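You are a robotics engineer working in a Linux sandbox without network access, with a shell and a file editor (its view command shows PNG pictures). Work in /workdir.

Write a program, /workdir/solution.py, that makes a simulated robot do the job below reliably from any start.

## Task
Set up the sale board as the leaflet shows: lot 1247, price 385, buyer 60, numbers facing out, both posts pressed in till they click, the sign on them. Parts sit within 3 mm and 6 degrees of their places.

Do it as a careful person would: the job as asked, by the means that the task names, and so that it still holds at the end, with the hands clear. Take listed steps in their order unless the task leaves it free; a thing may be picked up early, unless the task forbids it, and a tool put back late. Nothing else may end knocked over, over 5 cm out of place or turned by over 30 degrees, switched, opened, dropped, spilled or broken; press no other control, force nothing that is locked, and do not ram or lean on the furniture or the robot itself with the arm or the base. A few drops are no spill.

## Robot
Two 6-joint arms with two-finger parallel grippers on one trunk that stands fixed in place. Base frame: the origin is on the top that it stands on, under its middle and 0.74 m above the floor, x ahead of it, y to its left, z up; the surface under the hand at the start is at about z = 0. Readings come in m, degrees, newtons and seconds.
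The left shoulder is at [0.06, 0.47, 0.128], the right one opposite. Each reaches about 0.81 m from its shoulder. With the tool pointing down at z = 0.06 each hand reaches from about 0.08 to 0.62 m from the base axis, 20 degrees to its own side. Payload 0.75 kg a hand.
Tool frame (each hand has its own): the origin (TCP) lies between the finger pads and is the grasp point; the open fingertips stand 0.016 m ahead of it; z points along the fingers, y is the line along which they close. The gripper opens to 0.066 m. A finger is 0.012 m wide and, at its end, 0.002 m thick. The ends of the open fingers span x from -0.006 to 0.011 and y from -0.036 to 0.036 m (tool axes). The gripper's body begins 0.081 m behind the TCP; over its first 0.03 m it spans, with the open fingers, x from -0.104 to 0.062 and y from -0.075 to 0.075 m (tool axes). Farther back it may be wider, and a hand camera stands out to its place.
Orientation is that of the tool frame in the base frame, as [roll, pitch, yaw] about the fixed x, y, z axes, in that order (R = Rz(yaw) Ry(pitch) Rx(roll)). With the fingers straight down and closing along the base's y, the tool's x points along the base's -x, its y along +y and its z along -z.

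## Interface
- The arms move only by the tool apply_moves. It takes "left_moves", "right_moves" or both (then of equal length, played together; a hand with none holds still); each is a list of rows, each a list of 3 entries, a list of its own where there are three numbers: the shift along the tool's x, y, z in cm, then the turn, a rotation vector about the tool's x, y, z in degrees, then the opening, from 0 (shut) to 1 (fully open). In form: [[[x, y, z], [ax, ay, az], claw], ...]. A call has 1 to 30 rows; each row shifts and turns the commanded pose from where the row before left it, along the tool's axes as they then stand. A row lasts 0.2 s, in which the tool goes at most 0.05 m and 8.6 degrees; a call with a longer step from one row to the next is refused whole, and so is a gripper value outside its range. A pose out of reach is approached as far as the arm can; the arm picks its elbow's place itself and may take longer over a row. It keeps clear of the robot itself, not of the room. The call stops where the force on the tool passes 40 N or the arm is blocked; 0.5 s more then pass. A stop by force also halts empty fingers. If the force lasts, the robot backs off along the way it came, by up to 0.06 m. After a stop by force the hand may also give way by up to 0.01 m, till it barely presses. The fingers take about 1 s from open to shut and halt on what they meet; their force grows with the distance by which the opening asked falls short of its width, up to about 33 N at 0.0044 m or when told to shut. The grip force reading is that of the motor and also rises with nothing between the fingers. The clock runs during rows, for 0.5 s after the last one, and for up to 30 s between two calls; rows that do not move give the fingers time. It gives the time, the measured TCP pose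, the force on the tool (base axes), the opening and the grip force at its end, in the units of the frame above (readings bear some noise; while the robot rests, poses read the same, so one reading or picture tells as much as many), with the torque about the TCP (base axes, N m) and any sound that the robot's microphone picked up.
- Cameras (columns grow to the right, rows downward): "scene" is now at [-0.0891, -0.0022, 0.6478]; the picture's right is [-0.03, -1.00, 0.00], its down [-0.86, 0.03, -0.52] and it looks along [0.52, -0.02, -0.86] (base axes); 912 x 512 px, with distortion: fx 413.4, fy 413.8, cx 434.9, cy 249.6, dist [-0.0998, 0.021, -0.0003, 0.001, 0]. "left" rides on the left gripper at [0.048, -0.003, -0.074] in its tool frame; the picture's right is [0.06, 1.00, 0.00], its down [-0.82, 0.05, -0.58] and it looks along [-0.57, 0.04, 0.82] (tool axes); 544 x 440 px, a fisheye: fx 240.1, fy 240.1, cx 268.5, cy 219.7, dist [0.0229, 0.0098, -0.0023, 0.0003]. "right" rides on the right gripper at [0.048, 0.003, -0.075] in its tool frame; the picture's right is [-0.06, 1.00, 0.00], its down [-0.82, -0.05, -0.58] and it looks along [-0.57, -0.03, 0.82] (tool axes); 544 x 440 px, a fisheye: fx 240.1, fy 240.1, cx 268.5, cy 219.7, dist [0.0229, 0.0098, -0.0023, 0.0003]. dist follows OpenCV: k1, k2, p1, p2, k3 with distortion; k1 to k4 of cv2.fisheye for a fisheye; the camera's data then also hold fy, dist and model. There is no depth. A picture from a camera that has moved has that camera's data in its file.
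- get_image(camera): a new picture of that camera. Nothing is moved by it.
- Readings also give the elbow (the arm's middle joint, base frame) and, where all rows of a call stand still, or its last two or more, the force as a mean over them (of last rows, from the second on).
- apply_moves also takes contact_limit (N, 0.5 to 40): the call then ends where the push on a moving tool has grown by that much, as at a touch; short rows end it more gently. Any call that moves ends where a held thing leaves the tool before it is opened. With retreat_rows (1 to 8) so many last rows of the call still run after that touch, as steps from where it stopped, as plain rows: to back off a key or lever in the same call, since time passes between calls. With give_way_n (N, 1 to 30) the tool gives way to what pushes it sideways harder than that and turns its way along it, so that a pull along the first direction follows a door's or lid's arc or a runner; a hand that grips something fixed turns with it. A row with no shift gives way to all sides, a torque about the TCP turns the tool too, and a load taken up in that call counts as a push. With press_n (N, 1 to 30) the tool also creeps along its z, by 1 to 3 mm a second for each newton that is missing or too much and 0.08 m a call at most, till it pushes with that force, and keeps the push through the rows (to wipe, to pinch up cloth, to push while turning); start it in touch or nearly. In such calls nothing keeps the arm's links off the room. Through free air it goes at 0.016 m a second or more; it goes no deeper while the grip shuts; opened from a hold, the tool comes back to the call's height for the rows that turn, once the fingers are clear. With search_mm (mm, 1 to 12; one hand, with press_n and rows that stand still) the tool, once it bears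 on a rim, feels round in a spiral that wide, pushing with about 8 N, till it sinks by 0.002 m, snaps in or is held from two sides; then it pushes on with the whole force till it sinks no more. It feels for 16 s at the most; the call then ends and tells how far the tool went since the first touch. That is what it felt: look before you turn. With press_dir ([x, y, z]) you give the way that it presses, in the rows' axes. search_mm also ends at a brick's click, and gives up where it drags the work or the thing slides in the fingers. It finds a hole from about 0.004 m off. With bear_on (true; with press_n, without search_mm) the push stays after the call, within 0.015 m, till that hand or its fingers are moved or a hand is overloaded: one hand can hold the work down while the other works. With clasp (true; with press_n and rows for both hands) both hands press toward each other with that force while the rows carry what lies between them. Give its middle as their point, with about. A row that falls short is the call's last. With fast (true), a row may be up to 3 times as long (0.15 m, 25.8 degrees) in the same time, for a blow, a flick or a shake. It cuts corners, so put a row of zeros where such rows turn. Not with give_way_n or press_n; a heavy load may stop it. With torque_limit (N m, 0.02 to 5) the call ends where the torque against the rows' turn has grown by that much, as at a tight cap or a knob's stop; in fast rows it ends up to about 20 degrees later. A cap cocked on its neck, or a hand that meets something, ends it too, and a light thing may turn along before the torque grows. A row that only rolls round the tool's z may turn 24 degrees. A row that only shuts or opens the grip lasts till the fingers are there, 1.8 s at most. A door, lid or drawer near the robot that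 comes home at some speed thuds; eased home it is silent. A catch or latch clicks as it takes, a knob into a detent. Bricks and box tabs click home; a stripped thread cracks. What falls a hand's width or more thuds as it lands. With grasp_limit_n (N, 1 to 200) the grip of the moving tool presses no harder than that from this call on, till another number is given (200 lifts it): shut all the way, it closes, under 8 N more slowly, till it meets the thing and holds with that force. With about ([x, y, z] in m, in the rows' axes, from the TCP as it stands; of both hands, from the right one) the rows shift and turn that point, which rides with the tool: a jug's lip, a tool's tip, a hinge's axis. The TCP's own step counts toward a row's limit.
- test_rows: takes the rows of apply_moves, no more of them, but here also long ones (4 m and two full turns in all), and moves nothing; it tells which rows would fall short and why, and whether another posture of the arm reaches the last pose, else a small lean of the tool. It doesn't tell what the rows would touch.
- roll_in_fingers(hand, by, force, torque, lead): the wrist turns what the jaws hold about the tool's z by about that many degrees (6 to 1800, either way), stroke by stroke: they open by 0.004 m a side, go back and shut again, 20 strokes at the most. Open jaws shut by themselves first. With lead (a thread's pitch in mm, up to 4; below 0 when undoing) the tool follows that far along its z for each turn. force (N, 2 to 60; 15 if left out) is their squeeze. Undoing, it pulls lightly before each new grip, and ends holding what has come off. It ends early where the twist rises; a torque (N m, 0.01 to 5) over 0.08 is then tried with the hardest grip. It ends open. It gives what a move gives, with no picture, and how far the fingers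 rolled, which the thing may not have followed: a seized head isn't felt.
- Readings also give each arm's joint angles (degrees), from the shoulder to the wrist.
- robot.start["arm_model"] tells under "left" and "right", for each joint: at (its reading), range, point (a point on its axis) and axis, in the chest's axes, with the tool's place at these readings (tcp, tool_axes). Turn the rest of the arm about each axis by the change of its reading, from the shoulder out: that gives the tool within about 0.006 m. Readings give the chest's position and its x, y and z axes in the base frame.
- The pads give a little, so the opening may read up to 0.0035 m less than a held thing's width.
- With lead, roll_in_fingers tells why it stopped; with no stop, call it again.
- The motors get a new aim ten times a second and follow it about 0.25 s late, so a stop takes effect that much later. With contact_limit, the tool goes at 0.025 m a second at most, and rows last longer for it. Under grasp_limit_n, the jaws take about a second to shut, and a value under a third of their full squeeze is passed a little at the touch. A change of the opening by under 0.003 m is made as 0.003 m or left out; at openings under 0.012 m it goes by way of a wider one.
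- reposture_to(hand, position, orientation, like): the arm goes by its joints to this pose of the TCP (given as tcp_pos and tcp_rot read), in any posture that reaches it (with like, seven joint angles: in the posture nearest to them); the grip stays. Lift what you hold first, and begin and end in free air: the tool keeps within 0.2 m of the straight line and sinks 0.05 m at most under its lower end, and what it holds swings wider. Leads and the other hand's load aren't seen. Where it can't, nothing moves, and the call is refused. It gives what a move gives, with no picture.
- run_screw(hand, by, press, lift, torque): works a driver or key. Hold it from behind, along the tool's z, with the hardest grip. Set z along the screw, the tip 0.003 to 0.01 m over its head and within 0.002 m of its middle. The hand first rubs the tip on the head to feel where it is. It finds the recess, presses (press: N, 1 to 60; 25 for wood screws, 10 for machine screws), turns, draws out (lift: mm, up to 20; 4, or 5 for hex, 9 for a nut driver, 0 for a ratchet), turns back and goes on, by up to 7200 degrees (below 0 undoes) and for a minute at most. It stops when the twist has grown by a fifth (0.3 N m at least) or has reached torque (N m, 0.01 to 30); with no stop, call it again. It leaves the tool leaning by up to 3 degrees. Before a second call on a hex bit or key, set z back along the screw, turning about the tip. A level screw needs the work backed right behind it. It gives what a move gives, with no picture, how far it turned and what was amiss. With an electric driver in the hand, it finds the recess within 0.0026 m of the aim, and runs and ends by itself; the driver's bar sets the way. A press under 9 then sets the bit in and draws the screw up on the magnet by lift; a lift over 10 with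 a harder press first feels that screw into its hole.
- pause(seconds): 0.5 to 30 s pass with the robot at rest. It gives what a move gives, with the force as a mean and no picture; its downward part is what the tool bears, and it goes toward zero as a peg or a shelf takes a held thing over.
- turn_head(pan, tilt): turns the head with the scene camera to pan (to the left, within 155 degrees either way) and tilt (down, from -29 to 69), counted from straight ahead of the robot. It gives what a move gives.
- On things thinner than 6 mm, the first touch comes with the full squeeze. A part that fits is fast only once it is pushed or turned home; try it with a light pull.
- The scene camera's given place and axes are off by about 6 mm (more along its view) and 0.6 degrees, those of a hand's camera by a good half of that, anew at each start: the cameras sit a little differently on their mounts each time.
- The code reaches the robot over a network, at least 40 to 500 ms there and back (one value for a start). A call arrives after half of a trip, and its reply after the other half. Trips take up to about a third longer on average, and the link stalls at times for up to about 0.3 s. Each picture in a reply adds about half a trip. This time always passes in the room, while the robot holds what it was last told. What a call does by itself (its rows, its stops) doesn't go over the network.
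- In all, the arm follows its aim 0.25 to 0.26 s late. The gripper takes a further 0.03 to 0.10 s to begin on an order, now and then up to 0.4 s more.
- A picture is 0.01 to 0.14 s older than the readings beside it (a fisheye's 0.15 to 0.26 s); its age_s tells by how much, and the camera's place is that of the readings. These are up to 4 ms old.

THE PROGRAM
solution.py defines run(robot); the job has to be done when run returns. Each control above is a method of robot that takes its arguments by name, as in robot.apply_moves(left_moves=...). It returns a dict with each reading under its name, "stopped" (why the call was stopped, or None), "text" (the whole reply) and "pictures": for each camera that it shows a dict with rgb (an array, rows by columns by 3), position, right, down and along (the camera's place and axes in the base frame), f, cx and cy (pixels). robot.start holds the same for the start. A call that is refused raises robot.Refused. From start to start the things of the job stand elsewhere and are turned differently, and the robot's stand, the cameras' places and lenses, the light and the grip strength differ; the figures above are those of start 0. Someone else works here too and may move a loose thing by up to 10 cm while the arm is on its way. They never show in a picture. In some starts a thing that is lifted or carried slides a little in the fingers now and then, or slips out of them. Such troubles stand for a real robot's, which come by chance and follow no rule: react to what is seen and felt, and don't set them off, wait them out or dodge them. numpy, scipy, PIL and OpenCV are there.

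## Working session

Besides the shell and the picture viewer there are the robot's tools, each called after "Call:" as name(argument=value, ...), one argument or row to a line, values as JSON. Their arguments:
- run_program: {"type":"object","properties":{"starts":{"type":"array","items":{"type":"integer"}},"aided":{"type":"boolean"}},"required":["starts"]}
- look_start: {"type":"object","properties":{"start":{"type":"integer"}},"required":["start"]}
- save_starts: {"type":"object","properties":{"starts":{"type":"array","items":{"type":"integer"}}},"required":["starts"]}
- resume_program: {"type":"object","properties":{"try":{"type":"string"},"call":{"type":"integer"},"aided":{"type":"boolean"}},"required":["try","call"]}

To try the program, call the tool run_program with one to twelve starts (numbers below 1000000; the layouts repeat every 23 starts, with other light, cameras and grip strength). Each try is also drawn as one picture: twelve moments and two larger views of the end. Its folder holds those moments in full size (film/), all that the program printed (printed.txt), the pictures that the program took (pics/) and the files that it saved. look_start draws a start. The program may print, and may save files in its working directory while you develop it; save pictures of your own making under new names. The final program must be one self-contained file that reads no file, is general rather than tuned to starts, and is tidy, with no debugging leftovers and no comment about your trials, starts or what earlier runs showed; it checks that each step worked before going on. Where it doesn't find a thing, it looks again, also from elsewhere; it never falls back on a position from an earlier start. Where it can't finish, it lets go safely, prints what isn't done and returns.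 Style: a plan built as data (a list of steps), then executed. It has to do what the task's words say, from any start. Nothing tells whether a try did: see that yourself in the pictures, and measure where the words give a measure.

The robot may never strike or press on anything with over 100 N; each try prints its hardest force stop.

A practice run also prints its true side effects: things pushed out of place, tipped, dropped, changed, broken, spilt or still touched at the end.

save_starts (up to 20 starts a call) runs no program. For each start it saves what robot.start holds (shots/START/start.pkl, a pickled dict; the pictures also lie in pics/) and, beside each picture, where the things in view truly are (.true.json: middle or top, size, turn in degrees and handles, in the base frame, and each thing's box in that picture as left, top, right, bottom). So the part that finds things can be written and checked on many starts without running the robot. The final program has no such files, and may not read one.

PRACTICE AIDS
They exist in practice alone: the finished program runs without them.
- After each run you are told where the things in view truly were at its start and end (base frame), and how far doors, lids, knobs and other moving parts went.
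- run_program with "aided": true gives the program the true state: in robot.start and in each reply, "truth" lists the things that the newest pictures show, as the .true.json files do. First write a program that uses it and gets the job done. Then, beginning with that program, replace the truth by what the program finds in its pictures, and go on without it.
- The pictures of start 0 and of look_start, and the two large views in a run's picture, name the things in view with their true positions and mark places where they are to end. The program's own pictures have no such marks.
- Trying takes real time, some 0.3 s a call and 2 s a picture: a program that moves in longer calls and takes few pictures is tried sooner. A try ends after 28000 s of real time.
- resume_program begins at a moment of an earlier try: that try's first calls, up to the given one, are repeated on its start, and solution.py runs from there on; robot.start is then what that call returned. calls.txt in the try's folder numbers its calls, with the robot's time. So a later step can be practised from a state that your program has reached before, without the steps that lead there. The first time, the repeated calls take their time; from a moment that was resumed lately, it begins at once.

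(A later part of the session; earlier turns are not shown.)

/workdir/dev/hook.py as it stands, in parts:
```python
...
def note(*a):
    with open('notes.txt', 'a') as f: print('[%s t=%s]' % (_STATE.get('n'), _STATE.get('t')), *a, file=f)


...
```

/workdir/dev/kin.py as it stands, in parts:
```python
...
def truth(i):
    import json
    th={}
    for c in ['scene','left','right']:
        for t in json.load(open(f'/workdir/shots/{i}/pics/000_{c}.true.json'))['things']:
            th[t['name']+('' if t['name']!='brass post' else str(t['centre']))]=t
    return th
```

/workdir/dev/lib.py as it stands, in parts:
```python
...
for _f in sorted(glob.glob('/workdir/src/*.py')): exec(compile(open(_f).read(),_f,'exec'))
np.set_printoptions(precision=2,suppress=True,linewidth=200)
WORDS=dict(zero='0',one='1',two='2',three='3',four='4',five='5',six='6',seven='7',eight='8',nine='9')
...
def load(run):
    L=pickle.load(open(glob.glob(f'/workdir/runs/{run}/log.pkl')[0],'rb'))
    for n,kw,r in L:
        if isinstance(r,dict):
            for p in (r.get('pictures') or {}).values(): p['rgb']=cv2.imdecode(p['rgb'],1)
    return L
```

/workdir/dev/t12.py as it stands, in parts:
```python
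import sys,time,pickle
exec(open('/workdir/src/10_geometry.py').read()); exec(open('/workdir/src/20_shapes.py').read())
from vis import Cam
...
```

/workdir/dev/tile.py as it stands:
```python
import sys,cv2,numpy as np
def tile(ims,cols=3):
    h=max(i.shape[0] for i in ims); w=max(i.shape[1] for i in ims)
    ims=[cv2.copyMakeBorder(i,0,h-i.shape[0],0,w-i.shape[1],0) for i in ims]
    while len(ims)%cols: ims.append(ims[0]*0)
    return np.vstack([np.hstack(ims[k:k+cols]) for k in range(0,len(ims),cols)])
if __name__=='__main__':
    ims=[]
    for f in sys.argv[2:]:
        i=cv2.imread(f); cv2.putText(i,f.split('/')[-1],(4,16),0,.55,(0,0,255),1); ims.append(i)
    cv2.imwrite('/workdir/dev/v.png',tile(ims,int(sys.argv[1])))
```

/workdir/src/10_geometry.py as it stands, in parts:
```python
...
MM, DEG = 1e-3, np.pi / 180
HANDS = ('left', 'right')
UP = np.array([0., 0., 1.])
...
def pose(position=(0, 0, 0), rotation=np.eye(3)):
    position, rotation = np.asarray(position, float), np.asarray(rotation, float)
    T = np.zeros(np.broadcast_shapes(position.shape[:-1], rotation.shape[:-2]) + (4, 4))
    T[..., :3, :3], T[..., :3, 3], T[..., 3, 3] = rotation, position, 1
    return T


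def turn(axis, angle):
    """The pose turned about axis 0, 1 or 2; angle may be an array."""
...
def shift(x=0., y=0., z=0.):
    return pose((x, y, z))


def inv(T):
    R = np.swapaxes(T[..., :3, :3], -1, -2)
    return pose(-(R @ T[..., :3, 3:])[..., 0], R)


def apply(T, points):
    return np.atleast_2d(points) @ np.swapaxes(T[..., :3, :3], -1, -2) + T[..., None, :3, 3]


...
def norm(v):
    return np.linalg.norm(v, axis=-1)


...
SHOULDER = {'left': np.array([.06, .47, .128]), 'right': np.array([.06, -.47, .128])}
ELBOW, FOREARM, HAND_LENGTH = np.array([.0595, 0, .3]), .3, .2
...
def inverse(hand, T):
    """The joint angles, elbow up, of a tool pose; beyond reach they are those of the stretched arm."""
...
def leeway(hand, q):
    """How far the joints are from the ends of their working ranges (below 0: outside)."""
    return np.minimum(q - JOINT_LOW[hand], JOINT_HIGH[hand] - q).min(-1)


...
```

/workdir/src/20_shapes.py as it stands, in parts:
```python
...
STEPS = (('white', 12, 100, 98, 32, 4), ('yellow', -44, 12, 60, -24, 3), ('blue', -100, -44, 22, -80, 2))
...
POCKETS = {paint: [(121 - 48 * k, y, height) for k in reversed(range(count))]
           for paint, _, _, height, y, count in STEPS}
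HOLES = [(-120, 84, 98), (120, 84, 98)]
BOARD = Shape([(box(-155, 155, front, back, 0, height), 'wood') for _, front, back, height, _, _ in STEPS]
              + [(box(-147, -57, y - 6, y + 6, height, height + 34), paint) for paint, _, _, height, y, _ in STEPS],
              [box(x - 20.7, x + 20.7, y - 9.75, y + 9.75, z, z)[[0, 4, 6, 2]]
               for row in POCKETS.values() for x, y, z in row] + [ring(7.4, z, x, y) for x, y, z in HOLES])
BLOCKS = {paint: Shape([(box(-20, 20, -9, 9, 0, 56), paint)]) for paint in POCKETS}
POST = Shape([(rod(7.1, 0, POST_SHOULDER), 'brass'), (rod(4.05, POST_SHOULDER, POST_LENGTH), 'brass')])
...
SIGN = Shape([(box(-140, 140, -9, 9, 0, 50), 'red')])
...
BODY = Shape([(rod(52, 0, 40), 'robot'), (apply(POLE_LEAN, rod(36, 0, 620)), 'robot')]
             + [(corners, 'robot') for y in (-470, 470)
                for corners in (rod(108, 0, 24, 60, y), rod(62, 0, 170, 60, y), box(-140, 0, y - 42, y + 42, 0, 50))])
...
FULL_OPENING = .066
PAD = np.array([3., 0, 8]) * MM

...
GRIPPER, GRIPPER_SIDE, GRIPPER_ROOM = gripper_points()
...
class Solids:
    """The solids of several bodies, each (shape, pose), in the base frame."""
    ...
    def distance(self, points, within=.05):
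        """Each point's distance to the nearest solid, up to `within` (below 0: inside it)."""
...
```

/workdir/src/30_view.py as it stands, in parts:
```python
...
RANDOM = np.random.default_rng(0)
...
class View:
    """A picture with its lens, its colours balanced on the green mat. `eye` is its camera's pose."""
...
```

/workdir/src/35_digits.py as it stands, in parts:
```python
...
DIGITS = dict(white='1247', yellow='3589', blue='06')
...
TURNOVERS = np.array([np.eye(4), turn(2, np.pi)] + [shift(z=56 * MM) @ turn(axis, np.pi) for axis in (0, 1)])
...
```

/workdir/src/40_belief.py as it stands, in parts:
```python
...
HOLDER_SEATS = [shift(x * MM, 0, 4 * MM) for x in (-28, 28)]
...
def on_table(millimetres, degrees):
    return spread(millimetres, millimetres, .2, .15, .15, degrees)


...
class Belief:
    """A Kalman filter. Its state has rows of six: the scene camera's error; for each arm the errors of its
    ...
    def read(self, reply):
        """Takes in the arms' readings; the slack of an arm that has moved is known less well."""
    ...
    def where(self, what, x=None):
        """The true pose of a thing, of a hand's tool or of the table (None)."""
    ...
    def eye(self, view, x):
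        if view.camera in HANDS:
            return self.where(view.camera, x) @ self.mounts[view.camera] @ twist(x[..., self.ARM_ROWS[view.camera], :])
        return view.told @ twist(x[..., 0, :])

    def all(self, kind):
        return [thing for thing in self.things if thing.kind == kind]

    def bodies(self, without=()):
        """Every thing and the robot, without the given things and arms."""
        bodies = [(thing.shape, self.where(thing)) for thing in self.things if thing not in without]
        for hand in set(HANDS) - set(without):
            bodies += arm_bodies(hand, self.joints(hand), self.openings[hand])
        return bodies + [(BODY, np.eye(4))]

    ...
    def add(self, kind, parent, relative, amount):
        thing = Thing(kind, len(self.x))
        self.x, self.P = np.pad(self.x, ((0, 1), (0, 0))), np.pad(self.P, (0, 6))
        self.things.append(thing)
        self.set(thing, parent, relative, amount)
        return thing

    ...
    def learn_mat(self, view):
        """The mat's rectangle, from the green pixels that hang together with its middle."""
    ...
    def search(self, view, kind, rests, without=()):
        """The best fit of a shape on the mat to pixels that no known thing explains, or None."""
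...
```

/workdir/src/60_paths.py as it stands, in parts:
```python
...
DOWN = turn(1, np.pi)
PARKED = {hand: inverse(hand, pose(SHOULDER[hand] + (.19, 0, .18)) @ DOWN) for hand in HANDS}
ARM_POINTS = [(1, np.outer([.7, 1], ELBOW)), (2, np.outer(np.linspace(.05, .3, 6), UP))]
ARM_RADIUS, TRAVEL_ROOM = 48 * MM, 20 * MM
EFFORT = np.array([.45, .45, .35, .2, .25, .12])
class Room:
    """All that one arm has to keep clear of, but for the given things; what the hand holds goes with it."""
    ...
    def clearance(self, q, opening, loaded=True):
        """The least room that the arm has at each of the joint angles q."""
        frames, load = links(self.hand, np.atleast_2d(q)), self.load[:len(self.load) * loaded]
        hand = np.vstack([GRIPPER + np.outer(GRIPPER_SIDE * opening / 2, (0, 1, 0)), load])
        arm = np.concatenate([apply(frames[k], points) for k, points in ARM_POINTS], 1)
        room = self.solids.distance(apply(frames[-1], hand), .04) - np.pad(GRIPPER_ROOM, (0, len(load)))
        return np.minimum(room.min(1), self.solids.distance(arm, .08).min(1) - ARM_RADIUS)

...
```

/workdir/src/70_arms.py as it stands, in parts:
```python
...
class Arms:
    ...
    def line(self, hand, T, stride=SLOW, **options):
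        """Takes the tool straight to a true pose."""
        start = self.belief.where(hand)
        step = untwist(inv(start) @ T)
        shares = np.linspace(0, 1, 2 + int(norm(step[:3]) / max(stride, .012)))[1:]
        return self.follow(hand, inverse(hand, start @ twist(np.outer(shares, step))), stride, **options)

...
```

View /workdir/dev/v.png

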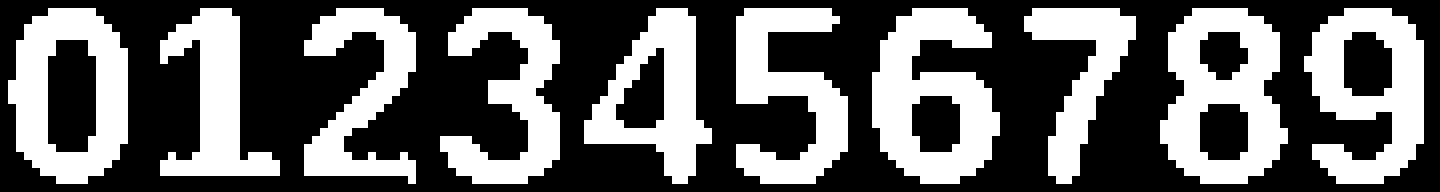

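```bash
cd /workdir
python - <<'EOF'
import re,numpy as np
s=open('src/35_digits.py').read()
for d in '12':
    h=re.search("'%s': '([0-9a-f]+)'"%d,s).group(1); b=np.unpackbits(np.frombuffer(bytes.fromhex(h),np.uint8)).reshape(22,16)
    b[18]=b[19]=b[20]; b[21]=0
    s=s.replace(h,np.packbits(b).tobytes().hex())
open('src/35_digits.py','w').write(s)
s=open('src/20_shapes.py').read()
s=s.replace("PAD = np.array([3., 0, 8]) * MM","PAD = np.array([3., 0, 12]) * MM")
open('src/20_shapes.py','w').write(s)
s=open('src/60_paths.py').read()
s=s.replace("ARM_POINTS = [(1, np.outer([.7, 1], ELBOW)), (2, np.outer(np.linspace(.05, .3, 6), UP))]","ARM_POINTS = [(1, np.array([.2 * UP, .3 * UP, ELBOW])), (2, np.outer(np.linspace(.05, .3, 6), UP))]")
s=s.replace("ARM_RADIUS, TRAVEL_ROOM = 48 * MM, 20 * MM","ARM_RADIUS, TRAVEL_ROOM = 52 * MM, 20 * MM")
open('src/60_paths.py','w').write(s)
EOF
cat > src/65_planner.py <<'EOF'
# ---------------------------------------------------------------- planning

BACK, LIFT = shift(z=-.045), shift(z=.038)
JAW_ROOM = .012

# A grip is the tool's pose in a thing's frame, first with open jaws and then shut, for they turn a skew thing square.
Grip = namedtuple('Grip', 'open shut span width cost')
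Leg = namedtuple('Leg', 'hand grip site final')


def grips_on(shape, anchors, jaws, tilts):
    """The grips that leave the palm clear, of all anchors (pose, cost), jaws and tilts about their closing line.
    Jaws are: their yaw when open and when shut (degrees), the thing's width for each (mm), and a cost."""
    solid, grips = Solids([(shape, np.eye(4))]), []
    for (anchor, extra), (yaw, square, span, width, cost), half, tilt in itertools.product(anchors, jaws, (0, 180), tilts):
        tools = anchor @ turn(2, (np.array([yaw, square]) + half) * DEG) @ turn(1, tilt * DEG) @ DOWN @ pose(-PAD)
        if solid.distance(apply(tools[1], GRIPPER[GRIPPER_SIDE == 0])).min() > 8 * MM:
            grips.append(Grip(*tools, span * MM, width * MM, cost + extra))
    return grips


def round_jaws(width):
    return [(yaw, yaw, width, width, 0) for yaw in range(0, 180, 20)]


FLAT_JAWS = [(0, 0, 18, 18, 0)]
BLOCK_JAWS = FLAT_JAWS + [(90, 90, 40, 40, 1), (66, 66, 44, 42, 3), (114, 114, 44, 42, 3)] + [
    (side * yaw, 0, span, 18, cost) for yaw, span, cost in ((15, 26, 2), (30, 33, 4)) for side in (-1, 1)]
BLOCK_GRIPS = grips_on(BLOCKS['white'], [(T @ shift(z=.039), 0) for T in TURNOVERS[::2]], BLOCK_JAWS, range(-70, 71, 10))
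GRIPS = dict(sign=grips_on(SIGN, [(shift(x * MM, 0, .033), (x / 40) ** 2) for x in range(-60, 61, 20)], FLAT_JAWS,
                           range(-50, 51, 10)),
             post=grips_on(POST, [(shift(z=.0845), 0)], round_jaws(8), range(-60, 61, 10))
             + grips_on(POST, [(shift(z=.06), 1)], round_jaws(14), (-50, -40, 0, 40, 50)),
             board=grips_on(BOARD, [(shift(-.095, y * MM, (height + 19) * MM), 0) for _, _, _, height, y, _ in STEPS],
                            [(0, 0, 12, 12, 0)], range(-50, 51, 10)),
             **dict.fromkeys(DIGITS, BLOCK_GRIPS))


def resting_poses(shape):
    """A shape on the table on each of its faces, the upright one first."""
    turns = [np.eye(4), turn(0, np.pi)] + [turn(axis, side * 90 * DEG) for axis in (0, 1) for side in (-1, 1)]
    return [shift(z=-apply(T, np.vstack(shape.corners))[:, 2].min()) @ T for T in turns]


def stances(tools):
    """The tool at a grip, backed away from it and lifted from it."""
    return np.array([tools, tools @ BACK, LIFT @ tools])


def awkwardness(hand, tools, allowance=0.):
    """The cost of gripping at tool poses, by their lean and by the joints' leeway; infinite out of reach."""
    lean = np.arccos(np.clip(-tools[..., 2, 2], -1, 1))
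    costs = (lean / (30 * DEG)) ** 2 + (tools[..., 2, 1] / .12) ** 2
    worthwhile = (costs < 9) & (norm(tools[..., :3, 3] - HAND_LENGTH * tools[..., :3, 2] - SHOULDER[hand]) < .61)
    spare = np.full(costs.shape, -np.inf)
    spare[worthwhile] = leeway(hand, inverse(hand, stances(tools[worthwhile]))).min(0)
    return np.where(spare > -allowance, costs + np.clip(1 - spare / (5 * DEG), 0, 2) ** 2, np.inf)


def crowding(room, tools, spans):
    """The cost of what stands close to the hand at tool poses; infinite where it would touch."""
    q = inverse(room.hand, stances(tools))
    spare = room.clearance(q.reshape(-1, 6), np.tile(spans + JAW_ROOM, 3), loaded=False).reshape(3, -1).min(0)
    return np.where(spare > .5 * MM, np.clip((8 * MM - spare) / (4 * MM), 0, 9) ** 2, np.inf)


def table_sites(belief, thing, upright, count, keep_clear):
    """Free places on the mat for a thing, most of them where both hands reach."""
    rests = np.array(resting_poses(thing.shape)[:6 if thing.kind in DIGITS else 1]) @ upright
    lying = thing.kind in DIGITS and (belief.where(thing) @ inv(upright))[2, 2] < -.5 and thing.parent not in HANDS
    spots = np.c_[RANDOM.uniform(.08, .56, 30 * count), RANDOM.normal(0, .17, 30 * count), np.zeros(30 * count)]
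    sites = (pose(spots) @ turn(2, RANDOM.uniform(-np.pi, np.pi, len(spots)))
             @ rests[RANDOM.integers(len(rests) if lying else 1, size=len(spots))])
    points = apply(sites, thing.shape.outline[::3])
    free = ((points > belief.mat.min(0) + .03) & (points < belief.mat.max(0) - .03))[..., :2].all((1, 2))
    free &= Solids(belief.bodies([thing, *HANDS]) + keep_clear).distance(points).min(1) > .024
    return sites[free][:count]


def plan_leg(belief, thing, goals, upright=np.eye(4), keep_clear=()):
    """The first leg of the cheapest way to bring a thing to one of the goal poses, or aside if there are none.
    Where no one grip does it, the thing is set down on the table and gripped anew."""
    holder = thing.parent if thing.parent in HANDS else None
    grips = GRIPS[thing.kind] + [Grip(*2 * [inv(thing.relative)], *2 * [belief.openings[holder]], 0)] * 1 if holder \
        else GRIPS[thing.kind]
    opened, shut, spans, widths, extras = (np.array(column) for column in zip(*grips))
    becomes = np.array([abs(opened - T).sum((1, 2)).argmin() for T in shut])
    placing = becomes == np.arange(len(grips))
    pressing = placing & ((widths < .011) | (thing.kind != 'post'))
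    rooms = [Room(belief, hand, [thing]) for hand in HANDS]
    here, relay_cost = belief.where(thing), 7 if thing.kind in ('post', 'sign') else 3.5
    for count in (0, 250, 1200):
        spare = table_sites(belief, thing, upright, count, list(keep_clear)) if count else []
        sites = np.array([here, *goals, *spare])
        ends = np.arange(len(sites)) <= len(goals) if len(goals) else np.ones(len(sites), bool)
        tools = sites[:, None] @ opened
        costs = np.stack([awkwardness(hand, tools, DEG * bool(holder)) + extras for hand in HANDS], 1)
        costs += .5 * norm(sites[:, :2, 3] - here[:2, 3])[:, None, None]
        barred = np.where(np.where((np.arange(len(sites)) <= len(goals))[:, None], pressing, placing), 0, np.inf)
        barred[0], unchecked = np.inf, np.ones(costs.shape, bool)
        for _ in range(150):
            remaining = np.where(ends, 0, np.inf)
            for _ in range(3 if count else 1):
                puts = costs + (barred + remaining[:, None])[:, None]
                takes = costs + puts.min(0)[:, becomes]
                takes[..., len(GRIPS[thing.kind]):] = np.inf
                remaining = np.where(ends, 0, takes.min((1, 2)) + relay_cost)
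            h, g = (HANDS.index(holder), len(grips) - 1) if holder else divmod(takes[0].argmin(), len(grips))
            total, chain = puts[:, h, g].min() if holder else takes[0, h, g], [] if holder else [(0, h, g, takes)]
            leg = None
            while np.isfinite(total) and len(chain) < 8:
                site = puts[:, h, becomes[g]].argmin()
                chain.append((site, h, becomes[g], None))
                leg = leg or Leg(HANDS[h], grips[g], sites[site], site <= len(goals))
                if ends[site]:
                    break
                h, g = divmod(takes[site].argmin(), len(grips))
                chain.append((site, h, g, takes))
            doubtful = [link for link in chain if unchecked[link[:3]]] if leg else []
            for site, h, g, table in doubtful:
                merit = np.where(unchecked[site, h], (costs if table is None else table)[site, h], np.inf)
                batch = np.union1d([g], np.argsort(merit)[:min(12, np.isfinite(merit).sum())])
                batch = batch[unchecked[site, h, batch]]
                if len(batch):
                    costs[site, h, batch] += crowding(rooms[h], tools[site, batch], spans[batch])
                    unchecked[site, h, batch] = False
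            if not doubtful:
                break
        if leg and not doubtful and (count or total < relay_cost + 1):
            plan_leg.total, plan_leg.chain = total, [(s, HANDS[h][0], round(float(costs[s, h, g]), 1)) for s, h, g, _ in chain]  #dev
            return leg
    return None
EOF
python - <<'EOF'
s=open('/workdir/src/60_paths.py').read()
s=s.replace("""        hand = np.vstack([GRIPPER + np.outer(GRIPPER_SIDE * opening / 2, (0, 1, 0)), load])
""","""        points = np.vstack([GRIPPER, load])
        points = points + np.multiply.outer(opening / 2, np.outer(np.pad(GRIPPER_SIDE, (0, len(load))), (0, 1, 0)))
""").replace("apply(frames[-1], hand), .04)","apply(frames[-1], points), .04)").replace("apply(frames[k], points) for k, points in ARM_POINTS","apply(frames[k], along) for k, along in ARM_POINTS")
open('/workdir/src/60_paths.py','w').write(s)
EOF
cat > dev/pl1.py <<'EOF'
from lib import *
import kin
def belief_of(i):
    st=pickle.load(open(f'/workdir/shots/{i}/start.pkl','rb')); B=Belief(st)
    B.learn_mat(View('scene',st['pictures']['scene'],B.balances))
    for h in HANDS: B.angles[h]=PARKED[h]
    t=kin.truth(i); P=lambda a,z=0:shift(*a['centre'][:2],z)@turn(2,a['yaw']*DEG); N={}
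    t.setdefault('leaflet',dict(centre=[.59,-.37],yaw=-90)); t.setdefault('figure nine block',dict(centre=[.305,.273],yaw=-90))
    e=on_table(1,1)
    N['board']=B.add('board',None,P(t['stepped board']),e); N['sign']=B.add('sign',None,P(t['red sign']),e); B.add('leaflet',None,P(t['leaflet']),e)
    ps=[v for k,v in t.items() if 'brass' in k]; H=B.add('holder',None,P(dict(centre=np.mean([p['centre'] for p in ps],0),yaw=ps[0]['yaw'])),e)
    for k,S in enumerate(HOLDER_SEATS): N['p%d'%k]=B.add('post',H,S,e)
    for w,d in WORDS.items(): N[d]=B.add([p for p in DIGITS if d in DIGITS[p]][0],None,P(t[f'figure {w} block']),e)
    return B,N
SE=[(d,[shift(x*MM,y*MM,(z-14)*MM)]) for d,(x,y,z) in zip('124738560',sum(POCKETS.values(),[]))]
SE+=[('p%d'%k,[shift(x*MM,y*MM,.073)@turn(2,a*DEG) for a in range(0,360,20)]) for k,(x,y,z) in enumerate(HOLES)]+[('sign',[shift(0,.084,.15)@turn(2,a) for a in (0,np.pi)])]
if __name__=='__main__':
  for i in map(int,sys.argv[1:]):
    B,N=belief_of(i); out=[]; t0=time.time()
    for n,seats in SE:
        leg=plan_leg(B,N[n],[B.where(N['board'])@S for S in seats])
        out.append(n+':'+('XXXX' if leg is None else ''.join(c[1] for c in plan_leg.chain[::2])+'%.0f'%plan_leg.total))
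        N[n].parent,N[n].relative=N['board'],seats[0]
    print(i,' '.join(o.ljust(7) for o in out),'%.0fs'%(time.time()-t0),flush=True)
EOF
cd dev; (python pl1.py 0 1 2 3 4 5 6 7 8 9 10 >/tmp/a.txt 2>&1 & python pl1.py 11 12 13 14 15 16 17 18 19 20 21 22 >/tmp/b.txt 2>&1; wait); cat /tmp/a.txt /tmp/b.txt
```

```text
0 1:l7    2:r0    4:r0    7:lr6   3:r3    8:r2    5:lr9   6:r2    0:lr7   p0:r2   p1:r0   sign:l6 5s
1 1:r2    2:r0    4:r4    7:r6    3:l2    8:r3    5:lr9   6:r2    0:l4    p0:r4   p1:r0   sign:l2 3s
2 1:ll8   2:r0    4:r0    7:l0    3:l2    8:rrl16 5:ll10  6:rl13  0:l3    p0:r2   p1:r0   sign:lrr32 23s
3 1:l5    2:r0    4:ll7   7:l0    3:l4    8:rl7   5:l3    6:rl7   0:l2    p0:r0   p1:r1   sign:l1 6s
4 1:l4    2:XXXX  4:XXXX  7:XXXX  3:lr13  8:XXXX  5:XXXX  6:XXXX  0:XXXX  p0:r4   p1:rl15 sign:l4 32s
5 1:r5    2:r3    4:r0    7:l3    3:l6    8:ll8   5:l2    6:l2    0:l2    p0:r6   p1:r2   sign:lr9 7s
6 1:l0    2:r0    4:r0    7:l2    3:l2    8:r2    5:lrr14 6:r2    0:lr10  p0:r1   p1:r2   sign:l0 4s
7 1:l0    2:r0    4:r3    7:r1    3:l3    8:r3    5:lr9   6:r2    0:lr9   p0:r2   p1:r0   sign:l3 2s
8 1:l1    2:r0    4:r0    7:l1    3:rr7   8:rr9   5:ll7   6:r4    0:l5    p0:r6   p1:r1   sign:l0 3s
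9 1:ll5   2:rl8   4:rl9   7:XXXX  3:lr7   8:XXXX  5:XXXX  6:r4    0:XXXX  p0:r2   p1:rl9  sign:l1 14s
10 1:l0    2:r0    4:rr7   7:l0    3:l2    8:r3    5:lr12  6:r4    0:lr12  p0:r1   p1:r4   sign:l0 2s
11 1:ll5   2:r0    4:r0    7:rr7   3:r3    8:r3    5:l5    6:r2    0:l3    p0:r0   p1:r0   sign:l1 4s
12 1:l1    2:r0    4:r1    7:lr12  3:lr8   8:r2    5:lrr13 6:r5    0:lr11  p0:r0   p1:r4   sign:l0 11s
13 1:l1    2:r0    4:r0    7:lr6   3:l4    8:r4    5:lr9   6:r2    0:lr7   p0:r1   p1:r0   sign:l4 5s
14 1:lr7   2:r0    4:r0    7:l0    3:ll8   8:rl7   5:l3    6:rl6   0:l3    p0:r0   p1:r0   sign:lr9 6s
15 1:lr7   2:r0    4:r0    7:lr4   3:lr6   8:r2    5:r7    6:r5    0:lr6   p0:r2   p1:r0   sign:l6 7s
16 1:l2    2:r3    4:r0    7:r1    3:lr7   8:r2    5:l2    6:r2    0:ll13  p0:r0   p1:r1   sign:lr9 5s
17 1:l0    2:rr5   4:r0    7:l3    3:ll8   8:r3    5:l5    6:rr8   0:l3    p0:r6   p1:r0   sign:XXXX 12s
18 1:r2    2:r0    4:r0    7:lr4   3:lr8   8:rr12  5:lr7   6:r2    0:lr9   p0:r4   p1:r0   sign:l6 6s
19 1:lr5   2:r0    4:r0    7:lr5   3:ll8   8:r2    5:l4    6:rr9   0:l3    p0:r0   p1:r0   sign:lr9 7s
20 1:l0    2:rr5   4:r0    7:lr6   3:lr7   8:r2    5:lr7   6:r2    0:lr13  p0:r1   p1:r1   sign:l0 6s
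21 1:l2    2:r0    4:r1    7:r0    3:lr6   8:rr8   5:lr6   6:r2    0:lr7   p0:r4   p1:r0   sign:lr10 6s
22 1:l3    2:r0    4:rl5   7:l0    3:l2    8:rl7   5:l2    6:rl7   0:l9    p0:r0   p1:r2   sign:l0 6s
```

```bash
cd /workdir/dev; cat > pl2.py <<'EOF'
from pl1 import *
for i,name in ((17,'sign'),(2,'sign'),(0,'6'),(0,'8'),(20,'0')):
    B,N=belief_of(i)
    for n,seats in SE:
        if n==name: break
        N[n].parent,N[n].relative=N['board'],seats[0]
    t=N[name]; G=GRIPS[t.kind]; op=np.array([g.open for g in G]); sp=np.array([g.span for g in G])
    print('==',i,name,B.where(t)[:3,3],yaw(B.where(t)),'board',B.where(N['board'])[:2,3],yaw(B.where(N['board'])),len(G),'mat',B.mat[[0,3],:2].ravel())
    for lab,T in [('src',B.where(t))]+[('goal',B.where(N['board'])@S) for S in seats]:
        for h in HANDS:
            a=awkwardness(h,T@op)+[g.cost for g in G]; k=np.argsort(a)[:min(60,np.isfinite(a).sum())]
            if len(k)==0: print(lab,h,'none'); continue
            R=Room(B,h,[t]); c=crowding(R,T@op[k],sp[k]); o=np.argsort(a[k]+c)[:3]
            q=inverse(h,stances(T@op[k[0]]))
            print(lab,h,len(k),[(int(k[j]),round(a[k[j]],1),round(c[j],1)) for j in o],'clear of cheapest',R.clearance(q,np.full(3,sp[k[0]]+JAW_ROOM))*1000)
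EOF
python pl2.py | sed 's/np.float64//g'
```

```text
== 17 sign [0.52 0.3  0.  ] 81.0 board [0.29 0.03] -95.0 104 mat [-0.12 -0.59  0.51  0.6 ]
src left 60 [(48, (0.0), (inf)), (55, (0.0), (inf)), (54, (0.1), (inf))] clear of cheapest [-94.47 -94.47 -94.47]
src right none
goal left 34 [(42, (0.4), (0.0)), (46, (0.4), (0.0)), (57, (0.4), (0.0))] clear of cheapest [28. 28. 28.]
goal right 21 [(67, (0.7), (0.0)), (64, (0.7), (0.0)), (51, (1.0), (0.0))] clear of cheapest [28. 28. 28.]
goal left 34 [(63, (0.4), (0.0)), (50, (0.4), (0.0)), (53, (0.4), (0.0))] clear of cheapest [28. 28. 28.]
goal right 21 [(43, (0.7), (0.0)), (32, (0.7), (0.0)), (58, (1.0), (0.0))] clear of cheapest [28. 28. 28.]
== 2 sign [0.45 0.32 0.  ] 107.0 board [0.35 0.05] -177.0 104 mat [-0.12 -0.58  0.69  0.64]
src left 60 [(48, (0.0), (0.0)), (55, (0.0), (0.0)), (54, (0.1), (0.0))] clear of cheapest [28. 28. 28.]
src right none
goal left none
goal right 37 [(49, (0.1), (0.0)), (54, (0.1), (0.0)), (63, (0.4), (0.0))] clear of cheapest [28. 28. 28.]
goal left none
goal right 37 [(56, (0.1), (0.0)), (47, (0.1), (0.0)), (33, (0.4), (0.0))] clear of cheapest [28. 28. 28.]
== 0 6 [ 0.22 -0.47  0.  ] 2.0 board [ 0.32 -0.09] -90.0 480 mat [-0.06 -0.67  0.73  0.52]
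src left none
src right 60 [(7, (0.0), (0.0)), (6, (0.1), (0.0)), (8, (0.1), (0.0))] clear of cheapest [28. 28. 28.]
goal left 28 [(153, (4.5), (2.2)), (25, (1.1), (inf)), (26, (1.8), (inf))] clear of cheapest [-0.97  7.47  7.35]
goal right 60 [(52, (1.0), (0.0)), (36, (1.1), (0.0)), (53, (1.1), (0.0))] clear of cheapest [ 2.   16.42 13.  ]
== 0 8 [ 0.17 -0.32  0.  ] 134.0 board [ 0.32 -0.09] -90.0 480 mat [-0.06 -0.67  0.73  0.52]
src left none
src right 60 [(22, (0.0), (0.0)), (7, (0.0), (0.0)), (6, (0.1), (0.0))] clear of cheapest [28. 28. 28.]
goal left 26 [(26, (1.8), (inf)), (3, (1.8), (inf)), (27, (2.8), (inf))] clear of cheapest [-10.53   2.     3.12]
goal right 60 [(7, (0.0), (2.2)), (22, (0.0), (2.3)), (21, (0.1), (2.2))] clear of cheapest [ 2.   16.42 13.  ]
== 20 0 [0.04 0.17 0.  ] 31.0 board [ 0.27 -0.06] 3.0000000000000004 480 mat [-0.1  -0.69  0.7   0.51]
src left 47 [(10, (1.7), (0.0)), (11, (1.8), (0.0)), (18, (1.8), (0.0))] clear of cheapest [28. 28. 28.]
src right none
goal left 20 [(41, (2.8), (inf)), (48, (2.8), (inf)), (42, (3.8), (inf))] clear of cheapest [-41.97 -13.04 -14.  ]
goal right 60 [(7, (0.0), (2.2)), (22, (0.0), (2.3)), (21, (0.1), (2.2))] clear of cheapest [ 2.   16.42 13.  ]
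```

```bash
cd /workdir; python - <<'EOF'
s=open('src/65_planner.py').read()
s=s[:s.index('def table_sites')]
s=s.replace("JAW_ROOM = .012\n","TAKING_ROOM, LEAVING_ROOM = 12 * MM, 7 * MM\n").replace("def crowding(room, tools, spans):","def crowding(room, tools, openings):").replace("np.tile(spans + JAW_ROOM, 3)","np.tile(openings, 3)")
s=s.replace("Leg = namedtuple('Leg', 'hand grip site final')","Leg = namedtuple('Leg', 'hand grip site goal cost')\nDrag = namedtuple('Drag', 'hand grip path blockers')")
s+='''def table_sites(belief, thing, rests, count, keep_clear):
    """Free places on the mat for a thing, most of them where both hands reach."""
    spots = np.c_[RANDOM.uniform(.08, .56, 12 * count), RANDOM.normal(0, .17, 12 * count), np.zeros(12 * count)]
    sites = pose(spots) @ turn(2, RANDOM.uniform(-np.pi, np.pi, len(spots))) @ RANDOM.choice(rests, len(spots))
    points = apply(sites, thing.shape.outline[::3])
    free = ((points > belief.mat.min(0) + .03) & (points < belief.mat.max(0) - .03))[..., :2].all((1, 2))
    free &= Solids(belief.bodies([thing, *HANDS]) + list(keep_clear)).distance(points).min(1) > .022
    return sites[free][:count]


class Transfer:
    """The ways to take a thing to one of its goal poses, or aside if it has none, with stops at spare sites.

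    Its tables run over site, hand and grip. Site 0 is where the thing is; the last grip is the one it is held by.
    """

    def __init__(self, belief, thing, goals, spares):
        self.held = thing.parent in HANDS and (HANDS.index(thing.parent), len(GRIPS[thing.kind]))
        width = belief.openings[thing.parent] if self.held else 0
        self.grips = GRIPS[thing.kind] + [Grip(inv(thing.relative), inv(thing.relative), width, width, 0)]
        opened, shut, self.spans, widths, extras = (np.array(column) for column in zip(*self.grips))
        self.sites, self.goals = np.array([belief.where(thing), *goals, *spares]), len(goals)
        self.tools, self.rooms = self.sites[:, None] @ opened, [Room(belief, hand, [thing]) for hand in HANDS]
        self.costs = np.stack([awkwardness(hand, self.tools, bool(self.held) * DEG) + extras for hand in HANDS], 1)
        self.costs += norm(self.sites[:, :2, 3] - self.sites[0, :2, 3])[:, None, None]
        self.unchecked = np.isfinite(self.costs)
        self.becomes = np.array([abs(opened[:-1] - T).sum((1, 2)).argmin() for T in shut[:-1]] + [len(shut) - 1])
        self.barred = np.tile(np.where(self.becomes == np.arange(len(shut)), 0, np.inf), (len(self.sites), 1, 1))
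        self.barred[0] = np.inf
        if thing.kind == 'post':
            self.barred[1:1 + len(goals), :, widths > 11 * MM] = np.inf
        self.ends = np.arange(len(self.sites)) <= (len(goals) or np.inf)
        self.relay_cost = 3.5 if thing.kind in DIGITS else 7

    def cheapest(self):
        """The cost and the links (site, hand, grip) of the best way, as far as the tables know."""
        onward = np.where(self.ends, 0, np.inf)
        for _ in range(3):
            puts = self.costs + self.barred + onward[:, None, None]
            takes = self.costs + puts.min(0)[:, self.becomes]
            takes[..., -1] = np.inf
            onward = np.where(self.ends, 0, takes.min((1, 2)) + self.relay_cost)
        hand, grip = self.held or divmod(takes[0].argmin(), len(self.grips))
        cost, links = puts[:, hand, grip].min() if self.held else takes[0, hand, grip], [(0, hand, grip)]
        while np.isfinite(cost):
            site = puts[:, hand, self.becomes[grip]].argmin()
            links.append((site, hand, self.becomes[grip]))
            if self.ends[site]:
                break
            hand, grip = divmod(takes[site].argmin(), len(self.grips))
            links.append((site, hand, grip))
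        return cost, links

    def first_leg(self):
        """Checks the best way for room, with the next best grips at its sites, till one stands."""
        for _ in range(200):
            cost, links = self.cheapest()
            doubtful = [link for link in links[bool(self.held):] if self.unchecked[link]]
            if not np.isfinite(cost):
                break
            if not doubtful:
                (_, hand, grip), site = links[0], links[1][0]
                note('plan', round(cost, 1), [(int(s), HANDS[h][0], int(g), round(float(self.costs[s, h, g]), 1)) for s, h, g in links])  #dev
                return Leg(HANDS[hand], self.grips[grip], self.sites[site], site - 1 if site <= self.goals else None, cost)
            for site, hand, grip in doubtful:
                waiting = np.flatnonzero(self.unchecked[site, hand])
                batch = np.union1d([grip], waiting[np.argsort(self.costs[site, hand, waiting])[:8]])
                batch = batch[self.unchecked[site, hand, batch]]
                if len(batch):
                    openings = self.spans[batch] + (LEAVING_ROOM if site else TAKING_ROOM)
                    self.costs[site, hand, batch] += crowding(self.rooms[hand], self.tools[site, batch], openings)
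                    self.unchecked[site, hand, batch] = False
        return None


def plan_leg(belief, thing, goals, rests, keep_clear=()):
    """The first leg of a transfer; more and more spare sites are tried while the best way is awkward."""
    best = None
    for count, good_enough in ((0, 5), (200, 14), (900, 0)):
        spares = table_sites(belief, thing, rests, count, keep_clear) if count else []
        transfer = Transfer(belief, thing, goals, spares)
        leg = transfer.first_leg()
        if leg and (best is None or leg.cost < best.cost):
            best = leg
        if best and best.cost < good_enough or goals and np.isinf(transfer.costs[1:1 + len(goals)]).all():
            break
    return best


def remoteness(boards, spots):
    """How far spots on the board lie outside the hands' easy reach, for each of the board's poses."""
    spots = apply(boards, spots)
    reach = np.min([norm((spots - SHOULDER[hand])[..., :2]) for hand in HANDS], 0)
    return ((np.maximum(reach - .53, 0) ** 2 + np.maximum(.19 - spots[..., 0], 0) ** 2) / .03 ** 2).sum(-1)


def plan_drag(belief, board, spots, movable):
    """The best pull on one of the board's labels to bring spots on it within reach, or None if none helps.
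    The board trails the hand as on a pivot. Its blockers are the movable things that must go first."""
    start, centre, gyration = belief.where(board), np.array([0, .026, 0]), .15
    loose = [thing for thing in belief.things if thing is not board and thing.parent is None]
    outlines = [apply(belief.where(thing), thing.shape.outline) for thing in loose] + [np.vstack(BODY.corners)]
    tolls = np.array([4 if thing in movable else np.inf for thing in loose] + [np.inf])
    opened, room, choices = np.array([grip.open for grip in GRIPS['board']]), {}, []
    pivots = apply(opened, PAD)[:, 0] * (1, 1, 0)
    for hand in HANDS:
        room[hand] = awkwardness(hand, start @ opened)
        reached = np.isfinite(room[hand])
        if reached.any():
            room[hand][reached] += crowding(Room(belief, hand), start @ opened[reached], np.full(reached.sum(), .026))

    def gaps(T):
        return np.array([norm(np.maximum(abs(apply(inv(T), points)) - BOARD.high, 0)[:, :2]).min() for points in outlines])

    for pivot, heading in itertools.product(np.unique(pivots.round(4), axis=0), np.arange(0, 360, 10) * DEG):
        path, step, blocked = [start], np.array([np.cos(heading), np.sin(heading), 0]) * .01, np.zeros(len(tolls), bool)
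        while len(path) < 25 and np.isfinite(tolls[blocked].sum()):
            lever = path[-1][:3, :3] @ (pivot - centre)
            swing = np.cross(lever, step)[2] / (gyration ** 2 + lever @ lever)
            path.append(pose(step) @ path[-1] @ pose(pivot) @ turn(2, swing) @ pose(-pivot))
            blocked = blocked | (gaps(path[-1]) < np.minimum(.012 + .0008 * len(path), gaps(start) - MM))
            choices.append((remoteness(path[-1], spots) + tolls[blocked].sum() + .15 * len(path), list(path), pivot, blocked))
    drags = []
    for cost, path, pivot, blocked in sorted(choices, key=lambda choice: choice[0])[:200]:
        for hand in HANDS:
            efforts = room[hand] + awkwardness(hand, np.array(path)[::-3, None] @ opened).max(0)
            efforts[norm(pivots - pivot) > MM] = np.inf
            if cost + efforts.min() / 2 < np.inf and remoteness(path[-1], spots) < remoteness(start, spots) - 2:
                blockers = [thing for thing, there in zip(loose, blocked) if there]
                drags.append((cost + efforts.min() / 2, Drag(hand, GRIPS['board'][efforts.argmin()], path, blockers)))
    return min(drags, key=lambda entry: entry[0])[1] if drags else None
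'''
open('src/65_planner.py','w').write(s)
s=open('dev/lib.py').read()
s=s.replace("np.set_printoptions","NOTES=[]\ndef note(*a): NOTES.append(a)\nnp.set_printoptions",1)
open('dev/lib.py','w').write(s)
s=open('dev/pl1.py').read()
s=s.replace("B.learn_mat(View('scene',st['pictures']['scene'],B.balances))","B.learn_mat(View('scene',st['pictures']['scene'],B.balances)); B.mat[2:,0]=max(B.mat[3,0],.68)")
s=s[:s.index("if __name__")]+'''def trial(B,N):
    out=[]; board=N['board']
    for k,(n,seats) in enumerate(SE):
        for _ in range(8):
            leg=plan_leg(B,N[n],[B.where(board)@S for S in seats],[np.eye(4)])
            if leg and leg.cost<18: break
            spots=np.array([s[0][:3,3] for _,s in SE[k:]])
            d=plan_drag(B,board,spots,[N[m] for m in N if m not in('9','board')])
            if d is None: break
            if d.blockers:
                b=d.blockers[0]; l=plan_leg(B,b,[],[np.eye(4)],[(BOARD,T) for T in d.path[::-2]])
                out.append('(aside %s)'%(l and l.hand[0]))
                if l is None: break
                b.relative=l.site
            else:
                out.append('(drag %s %dcm %.0fdeg %.0f>%.0f)'%(d.hand[0],len(d.path)-1,yaw(inv(d.path[0])@d.path[-1]),remoteness(d.path[0],spots),remoteness(d.path[-1],spots))); board.relative=d.path[-1]
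        out.append(n+':'+('XXXX' if leg is None else leg.hand[0]+('>' if leg.goal is None else '')+'%.0f'%leg.cost))
        N[n].parent,N[n].relative=board,seats[0]
    return ' '.join(out)
if __name__=='__main__':
  for i in map(int,sys.argv[1:]):
    t0=time.time(); print(i,trial(*belief_of(i)),'%.0fs'%(time.time()-t0),flush=True)
'''
open('dev/pl1.py','w').write(s)
EOF
cd dev; (python pl1.py 0 2 4 10 >/tmp/a.txt 2>&1 & python pl1.py 9 12 17 20  >/tmp/b.txt 2>&1; wait); cat /tmp/a.txt /tmp/b.txt
```

```text
0 1:l8 2:r0 4:r0 7:l>7 3:r2 8:r1 5:l>8 6:r1 0:l>6 p0:r2 p1:r0 sign:l6 4s
2 1:l>8 2:r0 4:r0 7:l0 3:l1 8:r>13 5:l>8 6:r>11 0:l2 p0:r2 p1:r0 sign:l>24 11s
4 1:l4 (aside l) (aside l) (aside l) (aside l) (aside r) (drag l 22cm -12deg 318>10) 2:r>4 4:r>5 7:l1 3:l4 8:r>5 5:l2 6:r1 0:l4 p0:r4 p1:r>8 sign:l0 27s
10 1:l0 2:r0 4:r>7 7:l0 3:l3 8:r2 5:l>10 6:r2 0:l>12 p0:r1 p1:r4 sign:l0 3s
9 1:l>5 2:r>9 4:r>9 (aside l) (aside l) (drag l 16cm 6deg 100>3) 7:l1 3:l3 8:r>9 5:l>9 6:r1 0:l>8 p0:r1 p1:r4 sign:l0 23s
12 1:l1 2:r0 4:r2 7:l>13 3:l>7 8:r1 5:l>9 6:r5 0:l>9 p0:r1 p1:r4 sign:l0 5s
17 1:l0 2:r>5 4:r0 7:l4 3:l>7 8:r3 5:l3 6:r>7 0:l3 p0:r6 p1:r0 sign:l1 6s
20 1:l0 2:r>5 4:r0 7:l>8 3:l>7 8:r1 5:l>6 6:r1 0:l>14 p0:r1 p1:r1 sign:l0 6s
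```

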